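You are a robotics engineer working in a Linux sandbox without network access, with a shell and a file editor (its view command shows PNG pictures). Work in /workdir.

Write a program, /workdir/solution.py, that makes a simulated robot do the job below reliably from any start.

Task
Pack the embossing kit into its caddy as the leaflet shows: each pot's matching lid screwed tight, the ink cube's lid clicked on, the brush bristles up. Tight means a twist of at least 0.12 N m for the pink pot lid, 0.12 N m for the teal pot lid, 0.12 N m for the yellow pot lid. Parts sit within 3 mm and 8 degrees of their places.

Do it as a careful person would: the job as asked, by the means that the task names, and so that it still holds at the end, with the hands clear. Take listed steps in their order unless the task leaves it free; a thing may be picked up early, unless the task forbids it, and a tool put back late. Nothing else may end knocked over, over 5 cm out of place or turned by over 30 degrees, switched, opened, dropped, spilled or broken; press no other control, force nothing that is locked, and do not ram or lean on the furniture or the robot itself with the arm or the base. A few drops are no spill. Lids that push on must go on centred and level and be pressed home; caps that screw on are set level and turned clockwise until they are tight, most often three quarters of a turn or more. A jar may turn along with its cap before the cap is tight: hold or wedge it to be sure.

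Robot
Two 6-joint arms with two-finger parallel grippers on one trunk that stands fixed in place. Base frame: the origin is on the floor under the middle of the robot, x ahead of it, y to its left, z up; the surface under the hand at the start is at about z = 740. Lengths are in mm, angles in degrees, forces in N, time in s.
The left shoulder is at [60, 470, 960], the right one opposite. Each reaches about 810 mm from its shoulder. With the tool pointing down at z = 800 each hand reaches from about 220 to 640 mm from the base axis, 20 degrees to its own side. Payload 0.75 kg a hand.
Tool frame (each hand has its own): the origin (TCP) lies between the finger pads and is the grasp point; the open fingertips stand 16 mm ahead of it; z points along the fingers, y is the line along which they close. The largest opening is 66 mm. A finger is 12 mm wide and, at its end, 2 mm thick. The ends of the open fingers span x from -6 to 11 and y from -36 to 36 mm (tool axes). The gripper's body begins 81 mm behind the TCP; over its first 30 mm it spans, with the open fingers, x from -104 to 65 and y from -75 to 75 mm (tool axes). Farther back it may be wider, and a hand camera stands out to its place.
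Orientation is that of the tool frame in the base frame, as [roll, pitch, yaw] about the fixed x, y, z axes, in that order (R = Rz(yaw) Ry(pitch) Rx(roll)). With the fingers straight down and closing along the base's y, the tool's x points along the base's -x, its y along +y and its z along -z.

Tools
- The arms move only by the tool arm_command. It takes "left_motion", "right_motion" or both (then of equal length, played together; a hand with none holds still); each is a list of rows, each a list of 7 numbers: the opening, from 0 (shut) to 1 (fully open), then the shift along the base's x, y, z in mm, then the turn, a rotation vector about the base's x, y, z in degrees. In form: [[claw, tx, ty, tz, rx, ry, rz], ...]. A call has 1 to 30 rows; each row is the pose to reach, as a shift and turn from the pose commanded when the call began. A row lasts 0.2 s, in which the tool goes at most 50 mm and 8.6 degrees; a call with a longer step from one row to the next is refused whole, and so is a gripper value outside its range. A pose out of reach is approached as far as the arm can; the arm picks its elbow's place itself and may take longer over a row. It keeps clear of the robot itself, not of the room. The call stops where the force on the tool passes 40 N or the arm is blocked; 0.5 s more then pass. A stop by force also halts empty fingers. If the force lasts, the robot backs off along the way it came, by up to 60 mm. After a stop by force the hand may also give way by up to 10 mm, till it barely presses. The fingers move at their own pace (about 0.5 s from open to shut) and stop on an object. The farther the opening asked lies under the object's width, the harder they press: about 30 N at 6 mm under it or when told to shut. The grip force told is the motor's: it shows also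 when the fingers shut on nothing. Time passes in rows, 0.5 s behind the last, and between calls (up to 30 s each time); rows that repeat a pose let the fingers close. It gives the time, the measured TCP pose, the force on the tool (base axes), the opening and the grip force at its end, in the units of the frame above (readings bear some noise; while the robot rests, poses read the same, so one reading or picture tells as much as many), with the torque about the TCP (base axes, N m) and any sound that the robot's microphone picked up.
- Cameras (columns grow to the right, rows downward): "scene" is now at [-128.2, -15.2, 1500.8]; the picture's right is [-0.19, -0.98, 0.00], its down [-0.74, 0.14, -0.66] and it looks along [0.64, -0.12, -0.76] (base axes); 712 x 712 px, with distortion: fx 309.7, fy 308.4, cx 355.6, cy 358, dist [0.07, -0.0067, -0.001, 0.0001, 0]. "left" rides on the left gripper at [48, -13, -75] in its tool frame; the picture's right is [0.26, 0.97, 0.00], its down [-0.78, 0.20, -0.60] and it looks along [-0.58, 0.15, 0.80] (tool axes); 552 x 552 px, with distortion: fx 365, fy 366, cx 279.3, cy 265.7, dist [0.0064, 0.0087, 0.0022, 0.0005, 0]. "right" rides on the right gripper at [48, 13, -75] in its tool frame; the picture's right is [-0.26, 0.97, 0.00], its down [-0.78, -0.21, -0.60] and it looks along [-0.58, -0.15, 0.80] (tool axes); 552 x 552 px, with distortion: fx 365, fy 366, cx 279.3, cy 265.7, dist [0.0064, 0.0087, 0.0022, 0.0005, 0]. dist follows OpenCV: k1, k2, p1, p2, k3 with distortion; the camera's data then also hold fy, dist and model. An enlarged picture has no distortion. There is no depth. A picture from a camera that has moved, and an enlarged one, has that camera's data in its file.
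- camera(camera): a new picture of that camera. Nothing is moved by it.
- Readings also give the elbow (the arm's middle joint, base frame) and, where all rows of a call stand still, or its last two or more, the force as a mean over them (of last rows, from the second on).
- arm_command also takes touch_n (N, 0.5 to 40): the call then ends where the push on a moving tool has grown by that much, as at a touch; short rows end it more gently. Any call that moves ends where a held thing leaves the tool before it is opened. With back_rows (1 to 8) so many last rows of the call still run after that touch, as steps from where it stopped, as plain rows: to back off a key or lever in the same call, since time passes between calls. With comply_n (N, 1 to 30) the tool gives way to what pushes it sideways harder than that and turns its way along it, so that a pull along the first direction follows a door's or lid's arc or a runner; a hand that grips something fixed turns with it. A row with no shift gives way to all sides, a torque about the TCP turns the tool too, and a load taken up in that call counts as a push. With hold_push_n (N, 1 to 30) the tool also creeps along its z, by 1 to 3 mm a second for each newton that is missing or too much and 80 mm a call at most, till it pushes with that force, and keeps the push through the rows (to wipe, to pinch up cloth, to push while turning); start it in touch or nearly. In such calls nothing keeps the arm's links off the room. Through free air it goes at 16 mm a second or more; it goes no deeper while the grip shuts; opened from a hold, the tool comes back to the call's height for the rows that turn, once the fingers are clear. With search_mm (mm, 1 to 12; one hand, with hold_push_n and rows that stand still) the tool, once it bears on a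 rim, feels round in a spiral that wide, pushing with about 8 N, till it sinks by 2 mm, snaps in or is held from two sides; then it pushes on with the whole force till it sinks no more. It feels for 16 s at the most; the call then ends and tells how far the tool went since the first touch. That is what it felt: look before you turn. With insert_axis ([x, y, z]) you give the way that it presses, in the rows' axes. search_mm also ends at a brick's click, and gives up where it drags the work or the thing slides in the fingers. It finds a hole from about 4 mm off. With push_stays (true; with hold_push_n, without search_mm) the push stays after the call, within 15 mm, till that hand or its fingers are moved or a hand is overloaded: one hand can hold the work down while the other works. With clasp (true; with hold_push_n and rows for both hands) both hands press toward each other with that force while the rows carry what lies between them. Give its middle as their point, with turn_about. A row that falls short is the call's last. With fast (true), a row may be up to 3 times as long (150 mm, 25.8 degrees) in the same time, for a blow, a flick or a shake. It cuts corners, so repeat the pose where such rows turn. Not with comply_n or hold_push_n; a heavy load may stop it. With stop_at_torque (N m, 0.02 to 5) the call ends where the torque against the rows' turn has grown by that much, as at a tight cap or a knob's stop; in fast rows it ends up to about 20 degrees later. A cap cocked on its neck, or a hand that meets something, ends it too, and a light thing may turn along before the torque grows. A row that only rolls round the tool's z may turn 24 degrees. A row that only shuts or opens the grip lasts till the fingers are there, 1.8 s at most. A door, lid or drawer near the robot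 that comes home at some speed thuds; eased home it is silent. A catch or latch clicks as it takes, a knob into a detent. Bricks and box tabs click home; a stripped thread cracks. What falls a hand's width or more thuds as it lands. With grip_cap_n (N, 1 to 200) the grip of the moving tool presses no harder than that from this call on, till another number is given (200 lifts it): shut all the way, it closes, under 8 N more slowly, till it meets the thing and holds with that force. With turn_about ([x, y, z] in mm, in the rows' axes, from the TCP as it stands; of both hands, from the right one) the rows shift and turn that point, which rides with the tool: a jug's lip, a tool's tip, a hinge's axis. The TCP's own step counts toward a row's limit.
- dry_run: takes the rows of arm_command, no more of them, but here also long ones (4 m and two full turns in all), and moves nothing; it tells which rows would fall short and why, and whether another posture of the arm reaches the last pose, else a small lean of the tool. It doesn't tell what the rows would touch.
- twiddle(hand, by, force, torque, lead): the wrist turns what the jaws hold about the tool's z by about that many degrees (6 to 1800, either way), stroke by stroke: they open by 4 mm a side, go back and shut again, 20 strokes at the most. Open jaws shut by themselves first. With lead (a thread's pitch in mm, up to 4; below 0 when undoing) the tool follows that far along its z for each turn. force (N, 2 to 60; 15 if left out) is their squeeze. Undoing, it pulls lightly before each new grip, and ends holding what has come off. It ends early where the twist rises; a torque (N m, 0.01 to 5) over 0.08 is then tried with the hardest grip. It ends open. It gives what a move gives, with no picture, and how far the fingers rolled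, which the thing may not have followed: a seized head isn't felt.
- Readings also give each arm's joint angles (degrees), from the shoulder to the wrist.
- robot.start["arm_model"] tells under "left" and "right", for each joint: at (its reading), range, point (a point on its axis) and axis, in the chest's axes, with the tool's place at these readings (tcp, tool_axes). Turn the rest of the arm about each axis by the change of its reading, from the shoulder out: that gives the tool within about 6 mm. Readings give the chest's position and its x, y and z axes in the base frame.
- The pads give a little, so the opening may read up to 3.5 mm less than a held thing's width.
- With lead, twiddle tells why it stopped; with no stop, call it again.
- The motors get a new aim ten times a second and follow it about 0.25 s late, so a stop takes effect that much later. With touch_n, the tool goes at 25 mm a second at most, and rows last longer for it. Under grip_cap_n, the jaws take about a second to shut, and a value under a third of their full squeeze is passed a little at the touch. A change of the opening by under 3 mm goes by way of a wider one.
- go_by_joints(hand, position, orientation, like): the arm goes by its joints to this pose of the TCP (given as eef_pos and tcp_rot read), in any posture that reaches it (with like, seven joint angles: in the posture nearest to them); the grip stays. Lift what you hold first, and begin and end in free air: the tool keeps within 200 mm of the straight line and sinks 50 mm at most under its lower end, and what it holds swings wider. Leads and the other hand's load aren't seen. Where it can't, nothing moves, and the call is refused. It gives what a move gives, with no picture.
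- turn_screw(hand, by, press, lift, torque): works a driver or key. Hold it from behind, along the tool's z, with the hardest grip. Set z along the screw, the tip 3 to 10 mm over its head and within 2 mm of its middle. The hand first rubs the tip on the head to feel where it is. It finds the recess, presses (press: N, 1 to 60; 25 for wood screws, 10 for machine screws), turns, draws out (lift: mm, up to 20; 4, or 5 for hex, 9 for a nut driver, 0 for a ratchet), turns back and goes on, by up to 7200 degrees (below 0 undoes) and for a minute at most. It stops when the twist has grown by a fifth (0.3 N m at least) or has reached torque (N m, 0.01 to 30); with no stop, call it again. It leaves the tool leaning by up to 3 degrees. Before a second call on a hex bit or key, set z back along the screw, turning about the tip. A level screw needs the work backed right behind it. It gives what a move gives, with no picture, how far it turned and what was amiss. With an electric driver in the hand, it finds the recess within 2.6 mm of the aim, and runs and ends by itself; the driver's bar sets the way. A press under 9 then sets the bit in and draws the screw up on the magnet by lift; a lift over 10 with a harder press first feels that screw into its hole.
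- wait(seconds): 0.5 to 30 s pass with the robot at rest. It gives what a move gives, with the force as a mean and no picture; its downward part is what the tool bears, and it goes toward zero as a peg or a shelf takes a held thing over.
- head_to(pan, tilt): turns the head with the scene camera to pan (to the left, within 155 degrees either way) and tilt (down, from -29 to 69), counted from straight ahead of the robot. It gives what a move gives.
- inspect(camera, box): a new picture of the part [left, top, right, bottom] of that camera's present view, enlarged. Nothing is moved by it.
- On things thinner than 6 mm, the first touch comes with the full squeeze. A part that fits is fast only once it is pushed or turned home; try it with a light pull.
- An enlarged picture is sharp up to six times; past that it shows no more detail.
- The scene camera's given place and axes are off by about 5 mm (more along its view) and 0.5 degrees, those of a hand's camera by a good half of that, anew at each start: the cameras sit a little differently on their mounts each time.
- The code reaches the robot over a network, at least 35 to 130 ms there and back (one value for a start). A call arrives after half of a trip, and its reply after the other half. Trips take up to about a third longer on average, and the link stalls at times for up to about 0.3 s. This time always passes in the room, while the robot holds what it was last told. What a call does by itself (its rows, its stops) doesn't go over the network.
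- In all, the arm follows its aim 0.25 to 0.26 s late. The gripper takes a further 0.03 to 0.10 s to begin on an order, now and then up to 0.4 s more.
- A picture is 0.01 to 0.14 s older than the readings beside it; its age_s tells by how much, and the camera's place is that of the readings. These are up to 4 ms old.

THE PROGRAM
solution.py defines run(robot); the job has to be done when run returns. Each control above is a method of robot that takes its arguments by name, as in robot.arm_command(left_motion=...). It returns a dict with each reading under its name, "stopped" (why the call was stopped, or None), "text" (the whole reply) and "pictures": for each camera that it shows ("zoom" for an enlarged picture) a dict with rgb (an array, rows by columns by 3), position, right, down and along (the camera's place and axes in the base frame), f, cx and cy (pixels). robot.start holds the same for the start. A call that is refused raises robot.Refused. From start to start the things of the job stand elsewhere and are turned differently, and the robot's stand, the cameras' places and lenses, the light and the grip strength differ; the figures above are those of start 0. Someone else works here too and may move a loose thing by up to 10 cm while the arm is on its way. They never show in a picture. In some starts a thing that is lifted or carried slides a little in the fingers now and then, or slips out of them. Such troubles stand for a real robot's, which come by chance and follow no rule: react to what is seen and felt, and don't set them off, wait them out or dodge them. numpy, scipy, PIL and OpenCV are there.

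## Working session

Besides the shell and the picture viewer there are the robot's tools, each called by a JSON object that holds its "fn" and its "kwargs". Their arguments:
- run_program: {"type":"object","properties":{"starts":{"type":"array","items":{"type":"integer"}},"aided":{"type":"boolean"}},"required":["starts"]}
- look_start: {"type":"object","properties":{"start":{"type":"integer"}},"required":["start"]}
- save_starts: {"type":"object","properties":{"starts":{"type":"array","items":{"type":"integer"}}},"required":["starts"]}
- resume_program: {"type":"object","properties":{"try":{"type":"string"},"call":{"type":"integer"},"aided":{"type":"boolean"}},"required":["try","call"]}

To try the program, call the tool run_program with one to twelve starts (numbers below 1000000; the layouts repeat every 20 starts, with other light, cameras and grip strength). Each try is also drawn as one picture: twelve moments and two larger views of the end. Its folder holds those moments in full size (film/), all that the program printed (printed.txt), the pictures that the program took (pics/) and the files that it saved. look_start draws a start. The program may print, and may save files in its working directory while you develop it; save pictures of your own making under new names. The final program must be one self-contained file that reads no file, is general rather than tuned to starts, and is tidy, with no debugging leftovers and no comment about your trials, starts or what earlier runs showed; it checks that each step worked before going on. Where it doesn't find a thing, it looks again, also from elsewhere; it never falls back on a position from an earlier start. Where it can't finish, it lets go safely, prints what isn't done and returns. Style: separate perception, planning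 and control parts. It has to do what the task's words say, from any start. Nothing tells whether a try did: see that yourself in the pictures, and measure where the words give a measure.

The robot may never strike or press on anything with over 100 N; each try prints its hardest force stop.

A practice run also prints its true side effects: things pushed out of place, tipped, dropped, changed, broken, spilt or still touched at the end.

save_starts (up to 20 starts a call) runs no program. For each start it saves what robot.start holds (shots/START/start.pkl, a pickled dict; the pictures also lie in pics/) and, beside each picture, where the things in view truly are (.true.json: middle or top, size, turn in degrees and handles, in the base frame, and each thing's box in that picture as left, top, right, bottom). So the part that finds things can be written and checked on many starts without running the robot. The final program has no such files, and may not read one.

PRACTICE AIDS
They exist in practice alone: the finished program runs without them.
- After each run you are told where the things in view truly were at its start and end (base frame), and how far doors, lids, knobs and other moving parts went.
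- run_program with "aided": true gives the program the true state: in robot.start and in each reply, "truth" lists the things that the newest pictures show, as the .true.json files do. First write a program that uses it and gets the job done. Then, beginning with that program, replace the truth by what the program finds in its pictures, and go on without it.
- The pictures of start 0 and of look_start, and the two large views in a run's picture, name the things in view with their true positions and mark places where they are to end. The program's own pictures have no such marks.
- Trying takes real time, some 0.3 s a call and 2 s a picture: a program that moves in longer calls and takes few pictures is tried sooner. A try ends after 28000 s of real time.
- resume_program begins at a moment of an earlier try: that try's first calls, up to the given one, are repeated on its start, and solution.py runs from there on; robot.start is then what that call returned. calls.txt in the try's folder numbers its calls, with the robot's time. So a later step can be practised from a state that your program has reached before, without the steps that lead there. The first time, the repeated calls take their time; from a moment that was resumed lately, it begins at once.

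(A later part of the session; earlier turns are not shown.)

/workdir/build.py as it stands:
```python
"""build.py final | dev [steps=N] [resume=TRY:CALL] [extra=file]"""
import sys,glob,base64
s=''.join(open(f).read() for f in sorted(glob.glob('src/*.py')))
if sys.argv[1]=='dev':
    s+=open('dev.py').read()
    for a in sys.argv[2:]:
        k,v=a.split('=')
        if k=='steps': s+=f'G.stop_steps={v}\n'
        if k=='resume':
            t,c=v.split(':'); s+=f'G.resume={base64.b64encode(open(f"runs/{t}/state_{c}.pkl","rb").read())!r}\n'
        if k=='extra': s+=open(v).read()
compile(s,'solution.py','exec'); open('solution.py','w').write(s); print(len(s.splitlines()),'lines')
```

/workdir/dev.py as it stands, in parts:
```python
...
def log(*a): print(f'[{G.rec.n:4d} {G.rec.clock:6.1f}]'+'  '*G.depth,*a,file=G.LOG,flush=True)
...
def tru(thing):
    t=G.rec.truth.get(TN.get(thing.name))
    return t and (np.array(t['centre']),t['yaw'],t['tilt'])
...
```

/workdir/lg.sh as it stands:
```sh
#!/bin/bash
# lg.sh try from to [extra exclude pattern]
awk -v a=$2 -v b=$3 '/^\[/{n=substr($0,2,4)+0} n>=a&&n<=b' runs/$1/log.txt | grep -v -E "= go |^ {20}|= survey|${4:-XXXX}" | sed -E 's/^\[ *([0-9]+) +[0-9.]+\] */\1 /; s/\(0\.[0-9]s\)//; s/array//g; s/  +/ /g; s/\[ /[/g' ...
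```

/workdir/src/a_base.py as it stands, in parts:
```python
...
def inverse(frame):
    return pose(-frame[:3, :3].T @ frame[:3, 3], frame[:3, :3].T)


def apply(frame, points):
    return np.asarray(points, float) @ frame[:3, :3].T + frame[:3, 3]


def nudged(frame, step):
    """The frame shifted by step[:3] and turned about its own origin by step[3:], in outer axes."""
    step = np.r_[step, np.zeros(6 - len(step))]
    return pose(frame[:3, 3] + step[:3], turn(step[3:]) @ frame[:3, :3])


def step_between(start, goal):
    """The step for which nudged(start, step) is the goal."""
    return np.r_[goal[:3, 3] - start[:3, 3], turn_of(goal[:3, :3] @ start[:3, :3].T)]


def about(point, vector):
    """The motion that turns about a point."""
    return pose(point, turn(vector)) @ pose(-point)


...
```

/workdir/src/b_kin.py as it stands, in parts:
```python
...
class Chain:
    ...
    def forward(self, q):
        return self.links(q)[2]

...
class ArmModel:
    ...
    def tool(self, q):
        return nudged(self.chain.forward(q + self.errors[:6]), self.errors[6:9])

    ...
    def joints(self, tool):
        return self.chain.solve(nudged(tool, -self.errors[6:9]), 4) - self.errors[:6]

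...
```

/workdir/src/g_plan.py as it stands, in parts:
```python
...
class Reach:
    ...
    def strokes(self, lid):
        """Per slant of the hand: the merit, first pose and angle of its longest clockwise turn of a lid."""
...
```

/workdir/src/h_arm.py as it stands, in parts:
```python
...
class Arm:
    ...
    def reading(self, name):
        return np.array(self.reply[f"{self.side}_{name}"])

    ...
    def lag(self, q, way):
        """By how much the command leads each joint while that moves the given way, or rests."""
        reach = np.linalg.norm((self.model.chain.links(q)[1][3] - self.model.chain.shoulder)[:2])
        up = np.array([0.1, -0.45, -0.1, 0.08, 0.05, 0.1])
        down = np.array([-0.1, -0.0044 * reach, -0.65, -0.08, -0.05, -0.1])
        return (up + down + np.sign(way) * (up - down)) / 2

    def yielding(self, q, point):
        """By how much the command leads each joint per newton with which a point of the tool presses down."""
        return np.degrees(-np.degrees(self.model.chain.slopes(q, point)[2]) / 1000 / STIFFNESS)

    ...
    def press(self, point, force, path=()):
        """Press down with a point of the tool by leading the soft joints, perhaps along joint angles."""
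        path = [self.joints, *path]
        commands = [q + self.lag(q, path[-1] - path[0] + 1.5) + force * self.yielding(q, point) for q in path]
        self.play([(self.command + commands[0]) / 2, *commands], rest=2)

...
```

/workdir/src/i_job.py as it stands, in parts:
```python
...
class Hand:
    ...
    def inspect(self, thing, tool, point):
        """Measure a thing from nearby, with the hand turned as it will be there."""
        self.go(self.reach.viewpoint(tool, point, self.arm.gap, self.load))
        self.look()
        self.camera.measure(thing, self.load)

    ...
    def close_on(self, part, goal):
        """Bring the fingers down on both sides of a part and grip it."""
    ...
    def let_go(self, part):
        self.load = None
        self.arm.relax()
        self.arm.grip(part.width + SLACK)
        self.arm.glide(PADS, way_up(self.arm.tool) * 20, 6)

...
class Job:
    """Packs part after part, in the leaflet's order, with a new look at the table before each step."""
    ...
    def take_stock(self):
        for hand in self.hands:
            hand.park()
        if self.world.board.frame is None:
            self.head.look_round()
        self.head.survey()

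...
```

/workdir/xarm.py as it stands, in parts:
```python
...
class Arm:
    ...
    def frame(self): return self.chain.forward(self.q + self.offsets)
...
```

```bash
cd /workdir && grep -l stop_at_torque runs/*/solution.py; grep -h -n "stop_at_torque\|twiddle" runs/01[0-3]*/solution.py runs/009*/solution.py | cut -c1-220; for r in 010 011 012; do echo == $r; cut -c1-210 runs/${r}_start13/log.txt | tail -32; done
```

```text
== 010
  settle 1 [0.   0.48 1.44] [ 0.2  -0.13 -0.15]
g0 ([340.0, -76.0, 804.0], 110.0, 0) ([339.0, -76.0, 780.0], 108.0, 0) ([399.0, -26.0, 760.0], 64.0, 0) z 811.6 F [3.2 5.5 8.8] [-0.25  0.28 -0.03] 41.8 20.0
mid ([340.0, -75.0, 806.0], 50.0, 0) ([340.0, -75.0, 781.0], 48.0, 0) ([399.0, -26.0, 760.0], 64.0, 0) z 813.3 F [ -9.  -11.1   1.4] [ 0.1  -0.15  0.07] 41.8 19.8
t0 ([340.0, -76.0, 805.0], -10.0, 0) ([340.0, -75.0, 781.0], -13.0, 0) ([399.0, -26.0, 760.0], 64.0, 0) z 812.5 F [ 8.5 13.7 -3.2] [-0.22  0.24  0.  ] 41.8 20.3
  settle 0 [-0.24 -0.36 -0.16] [0.11 0.03 0.14]
g1 ([340.0, -75.0, 805.0], -10.0, 0) ([340.0, -75.0, 780.0], -12.0, 0) ([399.0, -26.0, 760.0], 64.0, 0) z 813.8 F [ 2.6  4.4 -0.6] [ 0.04 -0.14  0.03] 41.7 20.3
mid ([340.0, -76.0, 805.0], -70.0, 0) ([340.0, -76.0, 780.0], -72.0, 0) ([399.0, -26.0, 760.0], 64.0, 0) z 813.5 F [-4.4 -5.6  2.9] [-0.15  0.2  -0.01] 41.7 19.9
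t1 ([340.0, -76.0, 805.0], -130.0, 0) ([340.0, -75.0, 780.0], -101.0, 0) ([399.0, -26.0, 760.0], 64.0, 0) z 813.3 F [2.6 3.4 0.3] [ 0.25 -0.24  0.11] 41.7 20.3
  settle 0 [-0.38 -0.1  -0.48] [-0.02  0.06  0.34]
g2 ([340.0, -75.0, 804.0], -130.0, 0) ([340.0, -75.0, 780.0], -100.0, 0) ([399.0, -26.0, 760.0], 64.0, 0) z 813.9 F [ 9.5 13.4 -0.2] [-0.32  0.28 -0.04] 41.8 20.3
mid ([340.0, -76.0, 804.0], 171.0, 0) ([340.0, -75.0, 780.0], -160.0, 0) ([399.0, -26.0, 760.0], 64.0, 0) z 814.0 F [-5.2 -6.4  3. ] [-0.16  0.05  0.04] 41.8 19.9
t2 ([341.0, -75.0, 804.0], 111.0, 1) ([341.0, -75.0, 780.0], -163.0, 1) ([399.0, -26.0, 760.0], 64.0, 0) z 813.5 F [ 6.  10.1 -0.3] [ 0.13 -0.19  0.13] 41.8 20.5
  settle 0 [-0.05 -0.49  0.33] [ 0.02 -0.01 -0.06]
g3 ([340.0, -76.0, 804.0], 110.0, 0) ([340.0, -76.0, 780.0], -163.0, 0) ([399.0, -26.0, 760.0], 64.0, 0) z 813.2 F [ 7.2 10.2  0.6] [-0.27  0.25 -0.03] 41.9 20.1
mid ([340.0, -76.0, 804.0], 50.0, 0) ([340.0, -76.0, 780.0], 137.0, 0) ([399.0, -26.0, 760.0], 64.0, 0) z 813.5 F [ -8.8 -12.8   0.2] [ 0.21 -0.19  0.12] 41.9 20.1
t3 ([340.0, -75.0, 804.0], -10.0, 0) ([340.0, -75.0, 780.0], 104.0, 0) ([399.0, -26.0, 760.0], 64.0, 0) z 813.1 F [ 6.6 10.6 -0.4] [ 0.09 -0.14  0.04] 41.9 19.7
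  settle 0 [-0.58  0.1  -0.13] [0.23 0.21 0.03]
g4 ([340.0, -75.0, 804.0], -10.0, 0) ([340.0, -75.0, 780.0], 104.0, 0) ([399.0, -26.0, 760.0], 64.0, 0) z 813.5 F [ 8.  12.  -0.5] [-0.3   0.3  -0.04] 41.7 19.7
mid ([342.0, -72.0, 803.0], -80.0, 0) ([342.0, -72.0, 780.0], 49.0, 0) ([401.0, -23.0, 760.0], 64.0, 0) z 800.0 F [-5.9 -5.6 12. ] [-0.21  0.11  0.05] 39.0 17.7
t4 ([343.0, -72.0, 804.0], -140.0, 1) ([342.0, -72.0, 780.0], -8.0, 1) ([401.0, -23.0, 760.0], 64.0, 0) z 796.4 F [ 9.2 12.6  1.8] [-0.38  0.02  0.08] 38.5 17.7
  settle 1 [0.71 0.21 1.46] [ 0.28 -0.07 -0.55]
g5 ([339.0, -76.0, 804.0], -140.0, 1) ([339.0, -76.0, 780.0], -8.0, 1) ([397.0, -27.0, 760.0], 64.0, 0) z 812.2 F [ 8.7 12.5 -0.6] [-0.34  0.17 -0.01] 41.1 19.7
mid ([342.0, -72.0, 803.0], 160.0, 0) ([342.0, -72.0, 780.0], -47.0, 0) ([401.0, -24.0, 760.0], 64.0, 0) z 799.7 F [-3.7 -5.5 12.4] [-0.1   0.11  0.09] 39.0 16.3
t5 ([342.0, -72.0, 803.0], 102.0, 1) ([342.0, -72.0, 780.0], -102.0, 1) ([401.0, -24.0, 760.0], 64.0, 0) z 795.3 F [ 8.7 12.5  4.6] [-0.39  0.23  0.04] 39.1 19.5
end ([339.0, -77.0, 803.0], 102.0, 0) ([339.0, -77.0, 780.0], -103.0, 0) ([398.0, -28.0, 760.0], 64.0, 0) z 859.0 F [-1.4 -2.  -7.6] [ 0.23 -0.26  0.01] 52.9 0.0
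== 011
open ([341.0, -78.0, 805.0], -127.0, 7) ([342.0, -75.0, 782.0], 85.0, 7) ([401.0, -23.0, 760.0], 64.0, 0) z 807.0 F [ 0.1  2.9 -6.5] [ 0.3  -0.18 -0.05] 52.9 0.1
  settle 7 [-0.51 -1.24 -1.83] [-0.03  0.07  0.04]
g2 P6 ([340.0, -74.0, 804.0], -131.0, 4) ([341.0, -73.0, 781.0], 81.0, 4) ([401.0, -23.0, 760.0], 64.0, 0) z 814.4 F [-3.9 -4.2  3.7] [-0.22  0.08 -0.03] 41.7 20.1
push ([341.0, -72.0, 803.0], -132.0, 2) ([342.0, -72.0, 781.0], 81.0, 2) ([401.0, -23.0, 760.0], 64.0, 0) z 813.0 F [-3.1 -2.7 10.2] [-0.36  0.48 -0.01] 41.7 19.2
t2 ([343.0, -71.0, 802.0], 169.0, 1) ([343.0, -71.0, 780.0], 79.0, 1) ([401.0, -23.0, 760.0], 64.0, 0) z 812.2 F [-11.7 -14.3   9.5] [ 0.27 -0.25  0.11] 41.7 19.7
t2 ([343.0, -71.0, 802.0], 108.0, 1) ([343.0, -71.0, 780.0], 78.0, 1) ([401.0, -23.0, 760.0], 64.0, 0) z 811.0 F [-3.  -1.8 12.9] [-0.02  0.    0.02] 41.7 19.4
open ([341.0, -74.0, 803.0], 110.0, 2) ([342.0, -73.0, 781.0], 80.0, 2) ([401.0, -23.0, 760.0], 64.0, 0) z 808.6 F [-2.9 -3.  -5.9] [ 0.23 -0.2  -0.04] 52.8 0.9
  settle 1 [-0.13  0.24  0.63] [ 0.07 -0.1   0.05]
g3 P6 ([339.0, -73.0, 803.0], 104.0, 3) ([340.0, -73.0, 781.0], 75.0, 3) ([399.0, -24.0, 760.0], 63.0, 0) z 811.2 F [-1.2 -0.7  3.8] [ 0.04 -0.06  0.05] 40.9 19.6
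push ([339.0, -72.0, 802.0], 104.0, 2) ([340.0, -72.0, 780.0], 75.0, 1) ([399.0, -24.0, 760.0], 63.0, 0) z 810.1 F [ 1.2  1.4 11.2] [-0.31  0.34 -0.02] 41.0 19.9
t3 ([341.0, -72.0, 801.0], 45.0, 1) ([341.0, -72.0, 780.0], 75.0, 1) ([399.0, -24.0, 760.0], 63.0, 0) z 809.5 F [ -8.8 -10.2   9.4] [ 0.21 -0.32  0.08] 41.0 19.3
t3 ([342.0, -72.0, 802.0], -14.0, 3) ([341.0, -72.0, 781.0], 57.0, 3) ([399.0, -24.0, 760.0], 63.0, 0) z 809.6 F [ 1.2  5.5 10.9] [-0.41  0.11  0.22] 41.0 19.4
open ([339.0, -77.0, 803.0], -15.0, 6) ([340.0, -74.0, 782.0], 57.0, 6) ([399.0, -24.0, 760.0], 63.0, 0) z 806.7 F [-3.8 -3.4 -5.1] [ 0.25 -0.26  0.  ] 53.3 0.2
  settle 1 [-0.13  0.6   0.11] [-0.02 -0.15  0.05]
g4 P10 ([339.0, -73.0, 801.0], -18.0, 1) ([340.0, -73.0, 780.0], 53.0, 1) ([399.0, -24.0, 760.0], 63.0, 0) z 812.5 F [-0.1 -0.5  6. ] [-0.11  0.07 -0.01] 41.1 20.2
push ([340.0, -72.0, 801.0], -18.0, 0) ([340.0, -72.0, 780.0], 53.0, 0) ([399.0, -24.0, 760.0], 63.0, 0) z 811.4 F [-0.6  0.6 14.2] [-0.28  0.23 -0.01] 41.1 19.7
t4 ([341.0, -72.0, 801.0], -76.0, 2) ([341.0, -71.0, 780.0], -1.0, 2) ([399.0, -24.0, 760.0], 63.0, 0) z 811.5 F [ -8.9 -10.2  13.4] [-0.05 -0.19  0.22] 41.1 20.1
t4 ([341.0, -72.0, 801.0], -136.0, 1) ([341.0, -71.0, 780.0], -56.0, 1) ([400.0, -24.0, 760.0], 63.0, 0) z 810.2 F [ 2.2  8.3 13.9] [-0.44  0.22  0.24] 41.2 20.1
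open ([340.0, -76.0, 802.0], -137.0, 4) ([340.0, -74.0, 781.0], -57.0, 4) ([399.0, -24.0, 760.0], 63.0, 0) z 805.1 F [-1.3  0.5 -5. ] [ 0.35 -0.24 -0.02] 52.8 0.5
  settle 7 [-0.06  1.18  0.15] [ 0.11 -0.19 -0.07]
g5 P10 ([339.0, -72.0, 802.0], -140.0, 1) ([340.0, -72.0, 781.0], -61.0, 1) ([399.0, -24.0, 760.0], 63.0, 0) z 815.2 F [4.  5.  0.5] [-0.2   0.04  0.05] 40.7 19.9
push ([344.0, -65.0, 801.0], -141.0, 2) ([345.0, -66.0, 780.0], -61.0, 2) ([404.0, -18.0, 760.0], 63.0, 0) z 814.1 F [-0.8  0.3 13.6] [-0.44  0.51 -0.1 ] 40.7 20.1
t5 ([345.0, -65.0, 801.0], 161.0, 1) ([345.0, -66.0, 780.0], -119.0, 1) ([404.0, -18.0, 760.0], 63.0, 0) z 813.1 F [-11.9 -15.7  11.8] [ 0.25 -0.26  0.23] 40.7 20.3
t5 ([345.0, -65.0, 801.0], 101.0, 1) ([345.0, -65.0, 780.0], -179.0, 0) ([404.0, -18.0, 760.0], 63.0, 0) z 812.7 F [-12.1 -14.3  13.2] [ 0.27 -0.15  0.2 ] 40.7 19.7
open ([344.0, -67.0, 801.0], 102.0, 1) ([344.0, -67.0, 780.0], -178.0, 1) ([404.0, -18.0, 760.0], 63.0, 0) z 805.5 F [-2.8 -4.  -5.4] [ 0.32 -0.18 -0.04] 53.1 0.4
  settle 1 [0.13 0.46 0.89] [-0.16 -0.09 -0.34]
g6 P14 ([338.0, -72.0, 804.0], 98.0, 12) ([341.0, -69.0, 783.0], 177.0, 12) ([403.0, -19.0, 760.0], 63.0, 0) z 812.3 F [-3.9 -5.5  3. ] [ 0.38 -0.2   0.03] 42.1 20.2
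push ([343.0, -67.0, 801.0], 98.0, 0) ([343.0, -67.0, 780.0], 178.0, 0) ([403.0, -19.0, 760.0], 63.0, 0) z 804.1 F [ 4.6  5.4 13.6] [-0.2   0.19 -0.02] 40.8 17.3
t6 ([344.0, -66.0, 801.0], 44.0, 0) ([344.0, -66.0, 780.0], 124.0, 0) ([403.0, -19.0, 760.0], 63.0, 0) z 796.7 F [-10.9 -11.7  17.2] [ 0.3  -0.32  0.23] 39.0 19.9
t6 ([345.0, -68.0, 801.0], -14.0, 1) ([345.0, -67.0, 780.0], 66.0, 1) ([403.0, -19.0, 760.0], 63.0, 0) z 794.7 F [ 3.5 11.2 17.1] [-0.44  0.09  0.28] 38.9 19.2
open ([342.0, -74.0, 801.0], -10.0, 0) ([342.0, -74.0, 780.0], 70.0, 0) ([401.0, -24.0, 760.0], 64.0, 0) z 785.9 F [-0.4  0.9 -5. ] [ 0.33 -0.23 -0.03] 53.4 1.1
end ([342.0, -75.0, 801.0], -12.0, 0) ([342.0, -75.0, 780.0], 68.0, 0) ([401.0, -25.0, 760.0], 64.0, 0) z 858.0 F [-0.7 -1.2 -7.5] [ 0.23 -0.24  0.03] 52.9 0.1
== 012
24 [ 166.69 -451.1   763.09] e [-0.49 -0.26  0.28  0.02 -0.15 -0.69] F [ 6.42 -0.58  0.4 ] [-0.09  0.21  0.04]
   >> None ['stops so far: 1, the hardest at 40 N']
16 [ 166.56 -451.16  762.99] e [-0.48 -0.54  0.12  0.01 -0.05 -0.69] F [ 4.79 -0.07 -2.4 ] [0.   0.1  0.04]
   >> None ['stops so far: 1, the hardest at 40 N']
8 [ 165.38 -451.01  762.87] e [-0.52 -0.82 -0.04  0.03 -0.23 -0.77] F [-2.11  0.18 -4.8 ] [ 0.   -0.34  0.07]
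   >> None ['stops so far: 1, the hardest at 40 N']
0 [ 165.73 -450.41  763.19] e [-0.44 -1.08 -0.08 -0.56 -0.29 -0.1 ] F [-1.15  1.83 -6.2 ] [-0.04 -0.23  0.08]
   >> None ['stops so far: 1, the hardest at 40 N']
   >> None ['stops so far: 1, the hardest at 40 N']
   >> None ['stops so far: 1, the hardest at 40 N']
touch [ 168.2  -451.79  766.74] e [-0.5   0.51  0.09 -0.34 -0.19 -0.27] F [0.18 1.13 4.7 ] [-0.08  0.09  0.03]
tau [ 0.    0.3   0.15  0.   -0.01  0.  ]
   >> None ['stops so far: 1, the hardest at 40 N']
4 [ 168.12 -452.02  765.95] e [-0.46  0.55  0.12 -0.33  0.08 -0.23] F [4.01 0.39 4.4 ] [-0.04  0.37  0.03]
   >> None ['stops so far: 1, the hardest at 40 N']
8 [ 166.18 -451.94  765.16] e [-0.49  0.75 -0.17 -0.3   0.41 -0.28] F [3.45 1.08 5.  ] [-0.02  0.32  0.  ]
   >> None ['stops so far: 1, the hardest at 40 N']
12 [ 163.82 -452.25  763.01] e [-0.41  0.47 -0.02 -0.35  0.07 -0.35] F [ 0.85 -0.05  4.6 ] [-0.07 -0.05  0.05]
   >> None ['stops so far: 1, the hardest at 40 N']
16 [ 163.82 -452.25  763.01] e [-0.41  0.6   0.12 -0.34  0.04 -0.35] F [5.45 1.39 9.5 ] [-0.22  0.42  0.  ]
   >> None ['stops so far: 1, the hardest at 40 N']
20 [ 163.84 -452.28  763.03] e [-0.34  0.78  0.18 -0.54  0.14 -0.  ] F [ 0.52  0.42 11.2 ] [-0.28 -0.24  0.01]
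   >> None ['stops so far: 1, the hardest at 40 N']
24 [ 163.72 -452.43  763.01] e [-0.44  0.93  0.28 -0.14  0.14 -0.43] F [ 5.    0.39 13.6 ] [-0.16  0.38 -0.07]
   >> None ['stops so far: 1, the hardest at 40 N']
16 [ 163.78 -452.36  763.02] e [-0.39  0.65  0.03 -0.35  0.18 -0.22] F [-2.56  1.37  9.8 ] [-0.23 -0.29  0.  ]
   >> None ['stops so far: 1, the hardest at 40 N']
8 [ 163.06 -452.42  763.1 ] e [-0.39  0.36 -0.16 -0.32 -0.11 -0.36] F [-2.81 -0.16  2.1 ] [ 0.05 -0.13 -0.01]
   >> None ['stops so far: 1, the hardest at 40 N']
0 [ 163.24 -452.71  762.99] e [-0.4   0.05 -0.4  -0.14 -0.04 -0.54] F [-2.92 -0.88  0.7 ] [-0.02  0.2   0.03]
   >> None ['stops so far: 1, the hardest at 40 N']
   >> None ['stops so far: 1, the hardest at 40 N']
```

```bash
cd /workdir && ./lg.sh 019_start13 288 650 '= press|home_in|= lower|STEP' | sed -E 's/ q \[[^]]*\]//' | cut -c1-170
```

```text
288 = grasp_on change [1.1 0. -2.2 -0.1 -0.7 0.2] sup [0.56, 0.44, 0.33, 0.22, 0.33] at [596.3 -295.4 770.3] lean 28.0 ERR [-1.1 4.9 0. ] tilt 19 
288 put right <[553.7 -288.9 770.5] lean 90>
288 hover right <[553.7 -288.9 770.5] lean 90> <[549. -280.9 773.8] lean 158> 19
291 = grasp_on change [-2.1 -0.1 -2.6 -0.1 -8.9 0.3] sup [0.52, 0.92, 0.36, 0.32, 0.35] at [551.1 -285.9 790.4] lean 81.1 ERR [-0.6 -1.4 8.1] tilt 81 
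293 = grasp_on change [0. -0. -0.2 0.1 -0.1 -0.1] sup [0.94, 0.94, 0.53, 0.21, 0.39] at [554.6 -288.5 791. ] lean 90.1 ERR [0.4 -0.3 7.6] tilt 90 
304 = let_go true (([557., -288., 770.]), -150.0, 90) in caddy [-151.37 -266.8 10. ] 
310 carry teal lid
310 pick right Hold(teal lid,right,pitch 40,cost 2.6)
312 = measure teal lid sup 0.94 like 0.97 shown 1.00 doubt 0.01 at [561.2 -288. 769.9] lean 90.0 ERR [-0.7 -1.5 0.6] tilt 90 
321 = close_on miss [0.4 2.6 -3. -0.3 1.6 -0. ] gap 41.1 force 19.7 true (([558., -287., 770.]), -150.0, 90) 
323 = grasp_on change [-0. -0.4 0.7 0.1 2.9 0.1] sup [0.83, 0.83, 0.79, 0.67, 0.68] at [560.2 -288.5 785.8] lean 86.5 ERR [-1.6 -3.1 -0.4] tilt 89 
323 put right None
325 = grasp_on change [0.8 0.2 -1.6 -0. 0.4 -0.1] sup [0.93, 0.95, 0.96, 0.95, 0.69] at [420.8 -66.2 866.8] lean 0.6 ERR [0.6 0.6 -0.9] tilt 3 
325 = measure teal pot sup 0.91 like 0.51 shown 0.76 doubt 0.00 at [363.3 -16. 779.7] lean 0.5 ERR [-0.4 0.5 -0.1] tilt 0 
325 hover right <[363.3 -15.8 800.7] lean 1> <[369.1 -21.2 810.5] lean 142> 19
327 = grasp_on change [-0. -0. -0. -0. -0.4 -0. ] sup [0.96, 0.97, 0.9, 0.97, 0.65] at [363.9 -15.4 819.1] lean 0.9 ERR [-0.4 -0.2 -0.8] tilt 4 
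338 = let_go true (([362., -17., 805.]), -177.0, 0) in caddy [0.22 30.41 45. ] 
343 fasten teal lid
343 screw_on left teal lid <[366.3 -12.3 814.1] lean 179> 240
346 = measure teal lid sup 0.80 like 0.96 shown 1.00 doubt 0.00 at [364.4 -15.3 803.9] lean 1.1 ERR [0.5 0.5 -1. ] tilt 0 
353 = close_on miss [-0.5 -0.2 -2.8 0.7 0.3 -0. ] gap 41.9 force 19.6 true (([361., -17., 805.]), -177.0, 0) 
354 = twist (60.000, 6) -> 0.101 F [-10.7 15.1 6.7] M [-0.22 -0.03 0.05] gap 41.9 z 811.3 lid (([361., -16., 804.]), 123.0, 0) pot (([361., -16., 780.]), 149.0, 0) 
355 = twist (60.000, 6) -> 0.010 F [0.6 -1.6 10.1] M [-0.19 -0.02 0.01] gap 42.0 z 808.4 lid (([361., -16., 803.]), 64.0, 0) pot (([361., -16., 780.]), 148.0, 0) 
356 = twist (60.000, 6) -> 0.121 F [12.8 -20.1 9.6] M [0.25 0.02 0.02] gap 40.5 z 803.3 lid (([361., -15., 803.]), 7.0, 0) pot (([361., -16., 780.]), 146.0, 0) 
357 = twist (60.000, 6) -> 0.039 F [0. -1.9 10.3] M [-0.25 -0.2 0.03] gap 40.5 z 802.9 lid (([361., -15., 802.]), -53.0, 0) pot (([361., -16., 780.]), 145.0, 0) 
360 = let_go true (([361., -16., 803.]), -53.0, 0) in caddy [0.65 31.76 43. ] 
363 = measure teal lid sup 0.76 like 0.95 shown 1.00 doubt 0.00 at [364.1 -15.2 802.5] lean 0.5 ERR [0. -0.5 -0.4] tilt 0 
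370 = close_on miss [0. -0.5 -1.6 0.4 0.3 0.1] gap 41.7 force 19.8 true (([362., -17., 803.]), -53.0, 0) 
371 = twist (60.000, 6) -> 0.080 F [-6.3 8.4 7.3] M [-0.09 0.02 0.05] gap 41.7 z 811.1 lid (([362., -16., 802.]), -113.0, 0) pot (([362., -16., 780.]), 144.0, 0) 
372 = twist (60.000, 6) -> 0.017 F [-5.1 8. 6. ] M [-0.34 -0.12 0.02] gap 41.4 z 807.5 lid (([361., -15., 802.]), -169.0, 0) pot (([361., -15., 780.]), 142.0, 0) 
373 = twist (60.000, 10.670) -> 0.078 F [-3.5 2.8 8.9] M [-0.32 -0.24 0.09] gap 38.8 z 800.5 lid (([361., -15., 801.]), 139.0, 0) pot (([361., -16., 780.]), 102.0, 0) 
374 = twist (60.000, 10.670) -> 0.116 F [10.1 -17.2 15.4] M [0.21 0.03 0.05] gap 38.6 z 797.8 lid (([361., -16., 801.]), 79.0, 0) pot (([361., -16., 780.]), 47.0, 0) 
377 = let_go true (([361., -16., 802.]), 79.0, 0) in caddy [-0.78 31.3 42. ] 
380 = measure teal lid sup 0.81 like 0.94 shown 1.00 doubt 0.00 at [363.5 -14.9 801.5] lean 0.9 ERR [1.5 0.6 -0.4] tilt 0 
386 = close_on miss [0.2 0.2 -0.9 0.3 0.5 -0.1] gap 40.7 force 20.1 true (([361., -16., 802.]), 79.0, 0) 
387 = twist (60.000, 11.055) -> 0.116 F [-9.4 14.1 12.1] M [-0.36 -0.04 0.06] gap 40.7 z 810.4 lid (([361., -15., 801.]), 19.0, 0) pot (([361., -15., 780.]), 46.0, 0) 
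388 = twist (60.000, 10.945) -> 0.157 F [-3. 3.9 13.7] M [-0.25 -0.04 0.16] gap 40.5 z 810.0 lid (([361., -15., 801.]), -41.0, 0) pot (([361., -15., 780.]), 4.0, 0) 
389 = twist (60.000, 10.890) -> 0.186 F [9.2 -15.4 17.1] M [0.27 0.18 0.13] gap 40.5 z 810.1 lid (([362., -15., 801.]), -100.0, 0) pot (([362., -15., 780.]), -55.0, 0) 
390 = twist (60.000, 10.890) -> 0.124 F [8. -14.2 16.6] M [0.25 0.01 0.06] gap 40.5 z 809.7 lid (([362., -16., 801.]), -160.0, 0) pot (([362., -16., 780.]), -115.0, 0) 
393 = let_go true (([362., -16., 801.]), -160.0, 0) in caddy [-0.31 30.41 41. ] 
399 carry yellow lid
399 pick right Hold(yellow lid,right,pitch -10,cost 0.8)
401 = measure yellow lid sup 0.96 like 1.00 shown 1.00 doubt 0.22 at [325.3 -257.9 755.1] lean 19.1 ERR [-0.2 2.8 0.7] tilt 0 
411 = close_on miss [1.8 1.5 0. 0.3 -0.2 -0.2] gap 41.2 force 19.9 true (([324., -258., 755.]), 36.0, 0) 
413 = grasp_on change [-0. -0.2 -0.5 0.4 18.6 -0.1] sup [0.36, 0.43, 0.89, 0.42, 0.9] at [326.5 -257.6 775.6] lean 0.5 ERR [-0.7 2.3 0.2] tilt 0 
413 put right None
415 = grasp_on change [-0.3 -0.1 0.8 0. -0.3 -0. ] sup [0.91, 0.91, 0.91, 0.36, 0.24] at [365.3 38.4 895.6] lean 0.2 ERR [2.2 -1.8 -0.4] tilt 1 
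415 = measure yellow pot sup 0.91 like 0.64 shown 0.84 doubt 0.00 at [396.7 47.8 780.4] lean 1.5 ERR [1.3 -0.6 0.4] tilt 0 
415 hover right <[397.3 47.8 801.4] lean 2> <[393.9 46.7 813.8] lean 152> 19
417 = grasp_on change [-0.3 0.1 0.7 0.1 -0.8 -0.1] sup [0.75, 0.5, 0.76, 0.45, 0.35] at [397.4 49. 820.3] lean 0.9 ERR [2.3 -2. -0.7] tilt 3 
432 = let_go true (([393., 46., 805.]), 117.0, 0) in caddy [69.53 30.94 45. ] 
438 fasten yellow lid
438 screw_on left yellow lid <[397.3 50.6 814.5] lean 180> 240
440 = measure yellow lid sup 0.93 like 0.99 shown 1.00 doubt 0.00 at [395.7 47.7 803.5] lean 0.5 ERR [0.8 0. -1.5] tilt 0 
445 = close_on miss [-0.6 -0.1 -0.1 0.5 0.4 0.2] gap 41.0 force 20.4 true (([393., 46., 805.]), 117.0, 0) 
446 = twist (60.000, 6) -> 0.092 F [-5.1 5.7 8.4] M [-0.12 0.07 0.07] gap 40.8 z 812.9 lid (([392., 48., 804.]), 55.0, 0) pot (([392., 48., 780.]), 38.0, 0) 
447 = twist (60.000, 6) -> 0.091 F [3.9 -5.8 11.7] M [0.18 0.27 0.09] gap 40.8 z 812.3 lid (([392., 49., 803.]), -4.0, 0) pot (([392., 49., 780.]), 38.0, 0) 
448 = twist (60.000, 6) -> 0.122 F [7. -13.2 14.2] M [0.2 0.22 0.07] gap 40.8 z 811.4 lid (([393., 49., 803.]), -64.0, 0) pot (([392., 49., 780.]), 37.0, 0) 
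449 = twist (60.000, 6) -> 0.103 F [6.7 -11.4 14.1] M [0.19 0.17 0.05] gap 40.8 z 811.0 lid (([393., 48., 802.]), -125.0, 0) pot (([393., 48., 780.]), 35.0, 0) 
452 = let_go true (([393., 48., 803.]), -125.0, 0) in caddy [70.88 30.5 43. ] 
455 = measure yellow lid sup 0.92 like 0.98 shown 1.00 doubt 0.00 at [395. 49.1 802.7] lean 0.9 ERR [0.4 1.7 -0.2] tilt 0 
462 = close_on miss [-1.2 1.3 -4.7 1. 0.3 -0. ] gap 40.5 force 20.3 true (([391., 48., 803.]), -127.0, 2) 
463 = twist (60.000, 6) -> 0.113 F [-9. 9.5 8.4] M [-0.27 -0.13 0.07] gap 40.5 z 807.0 lid (([391., 50., 802.]), 174.0, 1) pot (([391., 50., 780.]), 30.0, 1) 
464 = twist (60.000, 6) -> 0.077 F [-0.6 -2.2 8.5] M [0.07 0.19 0.08] gap 40.5 z 806.0 lid (([391., 50., 802.]), 114.0, 0) pot (([391., 50., 780.]), 29.0, 0) 
465 = twist (60.000, 11.055) -> 0.099 F [5.5 -9.1 13.8] M [0.02 0.09 0.06] gap 39.2 z 801.3 lid (([391., 50., 801.]), 55.0, 0) pot (([391., 50., 780.]), 25.0, 0) 
466 = twist (60.000, 10.780) -> 0.070 F [-1.4 0.2 14.2] M [-0.29 -0.26 0.07] gap 39.2 z 801.0 lid (([392., 50., 801.]), -5.0, 0) pot (([392., 50., 780.]), -33.0, 0) 
469 = let_go true (([391., 50., 801.]), -2.0, 0) in caddy [70.42 31.39 41. ] 
472 = measure yellow lid sup 0.92 like 0.98 shown 0.99 doubt 0.00 at [393.6 50.5 802.4] lean 0.8 ERR [1.4 2.8 1.5] tilt 0 
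472 !! screw_on the yellow lid is askew
476 fasten yellow lid
476 screw_on left yellow lid <[394.5 54.7 811.5] lean 180> 240
478 = measure yellow lid sup 0.92 like 0.98 shown 1.00 doubt 0.00 at [393.5 51.4 800.7] lean 0.9 ERR [0.1 -0.1 -0.2] tilt 0 
485 = close_on miss [-0.2 0.1 -0.2 0.5 0.1 0. ] gap 40.9 force 20.1 true (([391., 50., 801.]), -2.0, 0) 
486 = twist (60.000, 6) -> 0.079 F [-5.8 5.3 8.5] M [0.11 -0.01 0.06] gap 40.9 z 810.9 lid (([390., 51., 801.]), -63.0, 1) pot (([390., 51., 780.]), -72.0, 1) 
487 = twist (60.000, 6) -> 0.090 F [-7.6 7.1 6.8] M [-0.23 -0.23 0.1 ] gap 40.9 z 811.1 lid (([390., 52., 801.]), -122.0, 1) pot (([390., 52., 780.]), -127.0, 1) 
488 = twist (60.000, 6) -> 0.010 F [-7.9 7.7 7.5] M [-0.35 -0.34 0.05] gap 40.8 z 810.8 lid (([390., 52., 801.]), 178.0, 0) pot (([390., 52., 780.]), 173.0, 0) 
489 = twist (60.000, 6) -> 0.168 F [2.7 -4. 11.7] M [-0.25 -0.07 0.15] gap 40.8 z 810.6 lid (([391., 52., 801.]), 118.0, 0) pot (([391., 52., 780.]), 113.0, 0) 
492 = let_go true (([390., 52., 801.]), 118.0, 0) in caddy [70.42 31.39 41. ] 
495 = measure yellow lid sup 0.93 like 0.98 shown 1.00 doubt 0.00 at [392.9 52.7 801.7] lean 1.1 ERR [1. 1. 0.7] tilt 0 
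503 = close_on miss [-1. 1.3 -3.9 0.9 0.5 -0. ] gap 40.7 force 19.7 true (([390., 52., 801.]), 117.0, 0) 
504 = twist (60.000, 6) -> 0.149 F [-7.3 8.4 7. ] M [-0.29 -0.18 0.11] gap 40.7 z 808.1 lid (([389., 53., 801.]), 57.0, 0) pot (([389., 53., 780.]), 52.0, 0) 
505 = twist (60.000, 6) -> 0.125 F [-5.7 5.8 7.5] M [-0.27 -0.21 0.13] gap 40.7 z 808.3 lid (([389., 53., 801.]), -2.0, 0) pot (([389., 53., 780.]), -7.0, 0) 
506 = twist (60.000, 11.110) -> 0.060 F [-3. 0.3 14.2] M [-0.25 -0.27 0.07] gap 40.7 z 807.3 lid (([390., 53., 801.]), -62.0, 0) pot (([390., 53., 780.]), -66.0, 0) 
507 = twist (60.000, 11.220) -> 0.218 F [9.3 -13. 12.3] M [0.1 0.12 0.15] gap 40.1 z 803.9 lid (([389., 53., 801.]), -123.0, 0) pot (([390., 53., 780.]), -127.0, 0) 
510 = let_go true (([390., 53., 801.]), -123.0, 0) in caddy [70.42 31.39 41. ] 
513 = measure yellow lid sup 0.88 like 0.97 shown 0.98 doubt 0.00 at [392.2 53.7 802.4] lean 1.4 ERR [1.6 2.1 1.4] tilt 0 
513 !! screw_on the yellow lid is askew
517 fasten yellow lid
517 screw_on left yellow lid <[393. 57.9 811.3] lean 179> 240
519 = measure yellow lid sup 0.90 like 0.97 shown 1.00 doubt 0.00 at [392.1 54.4 800.9] lean 0.9 ERR [0.2 -0.2 -0.1] tilt 0 
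526 = close_on miss [-0. 0.2 -1. 0.3 -0.2 -0.1] gap 41.3 force 19.6 true (([390., 53., 801.]), -123.0, 0) 
527 = twist (60.000, 6) -> 0.087 F [-8.7 8.6 7. ] M [-0.23 -0.28 0.06] gap 40.7 z 809.7 lid (([388., 54., 801.]), 177.0, 1) pot (([388., 54., 780.]), 173.0, 1) 
528 = twist (60.000, 6) -> 0.114 F [-5.6 6.2 7.1] M [-0.27 -0.22 0.12] gap 40.7 z 809.8 lid (([388., 55., 801.]), 117.0, 1) pot (([388., 55., 780.]), 113.0, 1) 
529 = twist (60.000, 6) -> 0.057 F [-5.5 3.6 7.5] M [-0.28 -0.22 0.08] gap 40.7 z 809.7 lid (([388., 55., 801.]), 57.0, 0) pot (([388., 55., 780.]), 53.0, 0) 
530 = twist (60.000, 6) -> 0.067 F [-0.6 -1.1 8.9] M [0.11 0.18 0.06] gap 40.7 z 809.5 lid (([388., 55., 801.]), -3.0, 0) pot (([388., 55., 780.]), -7.0, 0) 
533 = let_go true (([388., 55., 801.]), -3.0, 0) in caddy [69.97 32.28 41. ] 
536 = measure yellow lid sup 0.90 like 0.98 shown 1.00 doubt 0.00 at [390.7 56. 801.6] lean 1.1 ERR [1.5 0.9 0.6] tilt 0 
543 = close_on miss [-0.3 0.9 -1.4 0.7 0.1 -0.1] gap 41.1 force 19.4 true (([388., 55., 801.]), -3.0, 0) 
544 = twist (60.000, 6) -> 0.066 F [-8.9 8.7 8.8] M [-0.12 -0.2 0.03] gap 40.5 z 810.3 lid (([387., 56., 801.]), -64.0, 1) pot (([387., 56., 780.]), -68.0, 1) 
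545 = twist (60.000, 6) -> 0.018 F [-0.7 -0.5 8.7] M [0.11 -0.07 0.02] gap 40.5 z 810.1 lid (([387., 57., 801.]), -123.0, 1) pot (([387., 57., 780.]), -127.0, 1) 
546 = twist (60.000, 10.835) -> 0.064 F [-6.7 6.9 13.7] M [-0.23 -0.29 0.1 ] gap 40.4 z 809.8 lid (([387., 57., 801.]), 177.0, 0) pot (([387., 57., 780.]), 174.0, 0) 
547 = twist (60.000, 11.165) -> 0.106 F [-0.2 -1.4 16.7] M [-0.14 -0.29 0.1 ] gap 40.4 z 809.6 lid (([388., 56., 801.]), 117.0, 0) pot (([388., 56., 780.]), 117.0, 0) 
550 = let_go true (([388., 57., 801.]), 116.0, 0) in caddy [70.42 31.39 41. ] 
553 = measure yellow lid sup 0.90 like 0.98 shown 0.94 doubt 0.00 at [390.6 57.1 802.3] lean 1.2 ERR [1.9 2.4 1.4] tilt 0 
553 !! screw_on the yellow lid is askew
557 fasten yellow lid
557 screw_on left yellow lid <[391.1 61.3 812.2] lean 180> 240
559 = measure yellow lid sup 0.91 like 0.98 shown 1.00 doubt 0.00 at [390.4 58.1 800.7] lean 0.7 ERR [0.5 -0.5 -0.2] tilt 0 
567 = close_on miss [-1.4 0.6 -3.3 0.9 0.1 -0.1] gap 40.5 force 19.6 true (([387., 57., 801.]), 114.0, 1) 
568 = twist (60.000, 6) -> 0.105 F [4.3 -7.2 9.2] M [0.19 0.23 0.13] gap 40.5 z 807.9 lid (([387., 59., 801.]), 54.0, 1) pot (([387., 58., 780.]), 55.0, 1) 
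569 = twist (60.000, 6) -> 0.070 F [-8.1 6.9 8.4] M [-0.16 -0.36 0.08] gap 40.5 z 807.5 lid (([387., 59., 801.]), -6.0, 0) pot (([387., 59., 780.]), -5.0, 0) 
570 = twist (60.000, 6) -> 0.135 F [5.4 -7.9 12.6] M [0.14 0.14 0.1 ] gap 40.5 z 807.0 lid (([388., 59., 801.]), -65.0, 0) pot (([387., 59., 780.]), -65.0, 0) 
571 = twist (60.000, 6) -> 0.172 F [4.7 -7. 11.3] M [-0.15 -0.1 0.14] gap 40.5 z 806.3 lid (([388., 58., 801.]), -125.0, 0) pot (([388., 58., 780.]), -125.0, 0) 
574 = let_go true (([388., 58., 801.]), -125.0, 0) in caddy [69.99 30.05 41. ] 
577 = measure yellow lid sup 0.91 like 0.98 shown 1.00 doubt 0.00 at [390.5 59.2 801.7] lean 1.0 ERR [2. 1.2 0.8] tilt 0 
583 = close_on miss [-0.4 -0.3 -2.8 0. -0.1 0.2] gap 40.6 force 20.2 true (([388., 58., 801.]), -125.0, 0) 
584 = twist (60.000, 6) -> 0.114 F [-7.9 9.1 7.4] M [-0.28 -0.25 0.09] gap 40.6 z 809.5 lid (([387., 59., 801.]), 175.0, 0) pot (([387., 59., 780.]), 175.0, 0) 
585 = twist (60.000, 6) -> 0.084 F [-7.4 7.6 6.9] M [-0.3 -0.29 0.1 ] gap 40.6 z 809.6 lid (([386., 59., 801.]), 116.0, 0) pot (([386., 59., 780.]), 116.0, 0) 
586 = twist (60.000, 11.330) -> 0.171 F [7. -10. 17.3] M [0.07 0. 0.13] gap 40.6 z 809.2 lid (([388., 59., 801.]), 56.0, 0) pot (([387., 59., 780.]), 56.0, 0) 
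587 = twist (60.000, 11.055) -> 0.139 F [3.5 -6.6 16. ] M [-0.2 -0.13 0.11] gap 40.6 z 809.0 lid (([388., 59., 801.]), -4.0, 0) pot (([388., 59., 780.]), -3.0, 0) 
590 = let_go true (([387., 59., 801.]), -4.0, 0) in caddy [70.42 31.39 41. ] 
593 = measure yellow lid sup 0.88 like 0.98 shown 1.00 doubt 0.00 at [389.7 59.9 801.9] lean 1.2 ERR [1.9 0.9 0.9] tilt 0 
599 = close_on miss [0.3 -0.5 -1.7 0.1 0.2 -0.1] gap 40.7 force 19.9 true (([388., 59., 801.]), -4.0, 0) 
600 = twist (60.000, 10.945) -> 0.108 F [-5. 6.2 14. ] M [-0.04 -0.12 0.09] gap 40.7 z 810.0 lid (([386., 59., 801.]), -65.0, 0) pot (([386., 59., 780.]), -64.0, 0) 
601 = twist (60.000, 10.560) -> 0.152 F [-7.3 6.3 12.1] M [-0.3 -0.24 0.16] gap 40.7 z 810.1 lid (([386., 60., 801.]), -124.0, 1) pot (([386., 59., 780.]), -124.0, 1) 
602 = twist (60.000, 10.560) -> 0.138 F [3. -5.5 15.6] M [-0.06 -0.18 0.12] gap 40.7 z 810.0 lid (([387., 60., 801.]), 176.0, 0) pot (([387., 60., 780.]), 177.0, 0) 
603 = twist (60.000, 10.890) -> 0.131 F [-1.2 -0.3 15.2] M [-0.32 -0.21 0.13] gap 40.7 z 809.7 lid (([387., 60., 801.]), 117.0, 0) pot (([387., 60., 780.]), 117.0, 0) 
606 = let_go true (([387., 60., 801.]), 117.0, 0) in caddy [70.88 30.5 41. ] 
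612 carry ink cube
612 pick left Hold(ink cube,left,pitch 20,cost 1.7)
614 = measure ink cube sup 0.82 like 0.52 shown 1.00 doubt 0.00 at [331.1 177.2 763.2] lean 0.0 ERR [-0.3 1.2 0.1] tilt 0 
624 = close_on miss [0.9 -0.4 -1. 0.3 -0.1 -0.3] gap 39.2 force 19.7 true (([330., 176., 763.]), 87.0, 0) 
626 = grasp_on change [-0.2 0. -0.3 0.5 2.5 -0. ] sup [0.8, 0.8, 0.8, 0.8, 0.79] at [330.8 177.6 784.4] lean 2.6 ERR [-0.1 1.6 -0.7] tilt 0 
626 put left None
629 = grasp_on change [-0.6 -0.1 1.7 -0.4 -0.7 -0.2] sup [0.77, 0.77, 0.77, 0.77, 0.38] at [357.5 -40.8 855.8] lean 1.0 ERR [0.7 -0.3 0. ] tilt 2 
629 = measure caddy sup 0.86 like 0.98 shown 0.42 doubt 0.00 at [384.9 -15.9 759.9] lean 0.1 yaw 62.9 TRUE (([382., -17., 760.]), 63.0, 0) 
629 hover left <[397.8 -63. 770.1] lean 0> <[392.5 -60.3 787.5] lean 162> 25
631 = grasp_on change [0. 0. 0. -0. 0.4 -0.1] sup [0.8, 0.8, 0.79, 0.8, 0.4] at [397. -62.6 800. ] lean 0.5 ERR [0.4 -0.1 0.1] tilt 1 
639 = let_go true (([392., -68., 770.]), -28.0, 0) in caddy [-35.86 -32.66 10. ] 
645 carry ink cube lid
645 pick right Hold(ink cube lid,right,pitch 0,cost 0.2)
647 = measure ink cube lid sup 0.80 like 0.95 shown 1.00 doubt 0.12 at [453.3 -257.7 754.2] lean 9.9 ERR [1. 0.8 -0.4] tilt 0 
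647 !! pick the hand has no room at the ink cube lid
```

```bash
cd /workdir && cat > x/e2.py <<'EOF'
def xrun(self):
    self.take_stock(); w=self.world; lid=w.lids[0]
    hand=self.hands[1]; arm=hand.arm
    _,first,stroke=max(hand.reach.strokes(lid),key=lambda s:s[0]); grasp=nudged(first,-lid.frame[:3,3])
    r0=tru(lid)[1]-tru(lid.under)[1]
    S=dict(used=999)
    def regrip():
        if arm.opening==0: hand.let_go(lid)
        hand.inspect(lid,first,lid.frame[:3,3]); hand.close_on(lid,nudged(grasp,lid.frame[:3,3]+Z)); S['used']=0
    def tw(angle,force,thr,pace=2.5):
        if S['used']+angle>245 or arm.gap<40: regrip()
        start,axis=arm.tool,lid.frame[:3,3]; point=apply(inverse(start),axis); q6=arm.joints[5]
        arm.press(point,force); m0=arm.reading('moment')[2]; start=arm.tool; axis=apply(start,point)
        qs=[hand.reach.joints(about(axis,-Z*s)@start) for s in np.linspace(0,angle,int(angle/pace)+1)[1:]]
        cmds=[q+arm.lag(q,1)+force*arm.yielding(q,point) for q in qs]
        a0=arm.model.chain.forward(arm.command)
        rows=[[0,*map(float,step_between(a0,arm.model.chain.forward(c)))] for c in cmds]
        arm.reply=arm.robot.arm_command(right_motion=rows,**({'stop_at_torque':thr} if thr else {}))
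        st=arm.reply['stopped']; arm.command=arm.joints if st else cmds[-1]
        d=arm.joints[5]-q6; S['used']+=d
        log(f'TW P {force} thr {thr} {"STOP" if st else "free"} turned {d:.1f} rel {(r0-tru(lid)[1]+tru(lid.under)[1])%360} M {m0} {arm.reading("moment")[2]} Fz {arm.reading("ft_force")[2]} gap {arm.gap} z {arm.tool[2,3]:.1f} {tru(lid)}')
        return st
    for thr in (.02,.03,.04,.06,.08): tw(20,5,thr)
    while (r0-tru(lid)[1]+tru(lid.under)[1])%360<290: tw(50,5,None,7)
    while not 30<(r0-tru(lid)[1]+tru(lid.under)[1])%360<200: tw(20,5,None,7)
    for P in (3,6,9,12,14):
        tw(30,P,None); miss=0
        for thr in (.03,.05,.07,.09,.11,.13,.15,.18,.21,.25):
            miss=0 if tw(15,P,thr,1.5) else miss+1
            if miss==2: break
    hand.let_go(lid)
Job.run=xrun
EOF
python build.py dev resume=019_start13:202 extra=x/e2.py
```

```text
1840 lines
```

{"fn": "resume_program", "kwargs": {"try": "019_start13", "call": 202, "aided": true}}

```text
start 13: the program ran to its end; ended at 546 s after 81 calls; force stops 0; side effects: none; picture: runs/020_start13/film.png
truly, at the start (base frame, mm): kit caddy middle [392.0, -27.0, 760.0], turned 63.0 degrees; pink powder pot middle [340.0, 238.0, 773.0], turned 127.0 degrees; teal powder pot middle [540.0, 236.0, 773.0], turned -179.0 degrees; yellow powder pot middle [556.0, 323.0, 773.0], turned 79.0 degrees; mini ink cube middle [329.0, 176.0, 763.0], turned 87.0 degrees; dusting brush middle [455.0, -347.0, 803.0], turned 90.0 degrees; pink pot lid middle [540.0, -58.0, 755.0], turned 98.0 degrees; teal pot lid middle [599.0, -298.0, 753.0], turned 22.0 degrees; yellow pot lid middle [322.0, -259.0, 755.0], turned 35.0 degrees; ink cube lid middle [450.0, -261.0, 755.0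], turned -169.0 degrees; embossing kit project board middle [438.0, -32.0, 744.0], turned -90.0 degrees; brush stand middle [455.0, -347.0, 760.0], turned -90.0 degrees
truly, at the end (base frame, mm): kit caddy middle [388.0, -32.0, 760.0], turned 63.0 degrees; pink powder pot middle [328.0, -80.0, 780.0], turned 109.0 degrees; teal powder pot middle [361.0, -18.0, 780.0], turned 151.0 degrees; yellow powder pot middle [393.0, 44.0, 780.0], turned 37.0 degrees; mini ink cube middle [329.0, 176.0, 763.0], turned 87.0 degrees; dusting brush middle [455.0, -347.0, 803.0], turned 90.0 degrees; pink pot lid middle [328.0, -80.0, 801.0], turned -57.0 degrees; teal pot lid middle [599.0, -298.0, 753.0], turned 22.0 degrees; yellow pot lid middle [322.0, -259.0, 755.0], turned 35.0 degrees; ink cube lid middle [450.0, -261.0, 755.0], turned -169.0 degrees; embossing kit project board middle [438.0, -32.0, 744.0], turned -90.0 degrees; brush stand middle [455.0, -347.0, 760.0], turned -90.0 degrees
n.py", line 1817, in regrip
    hand.inspect(lid,first,lid.frame[:3,3]); hand.close_on(lid,nudged(grasp,lid.frame[:3,3]+Z)); S['used']=0
                                             ~~~~~~~~~~~~~^^^^^^^^^^^^^^^^^^^^^^^^^^^^^^^^^^^^^
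  File "solution.py", line 1747, in g
    try: r=f(self,*a,**k)
           ~^^^^^^^^^^^^^
  File "solution.py", line 1467, in close_on
    arm.home_in(goal, point, 0.8)
    ~~~~~~~~~~~^^^^^^^^^^^^^^^^^^
  File "solution.py", line 1747, in g
    try: r=f(self,*a,**k)
           ~^^^^^^^^^^^^^
  File "solution.py", line 1363, in home_in
    raise Setback(f"the {self.side} hand does not get to its place")
<run_path>.Setback: the right hand does not get to its place

calls 81 clock 545.7 cpu 2
```

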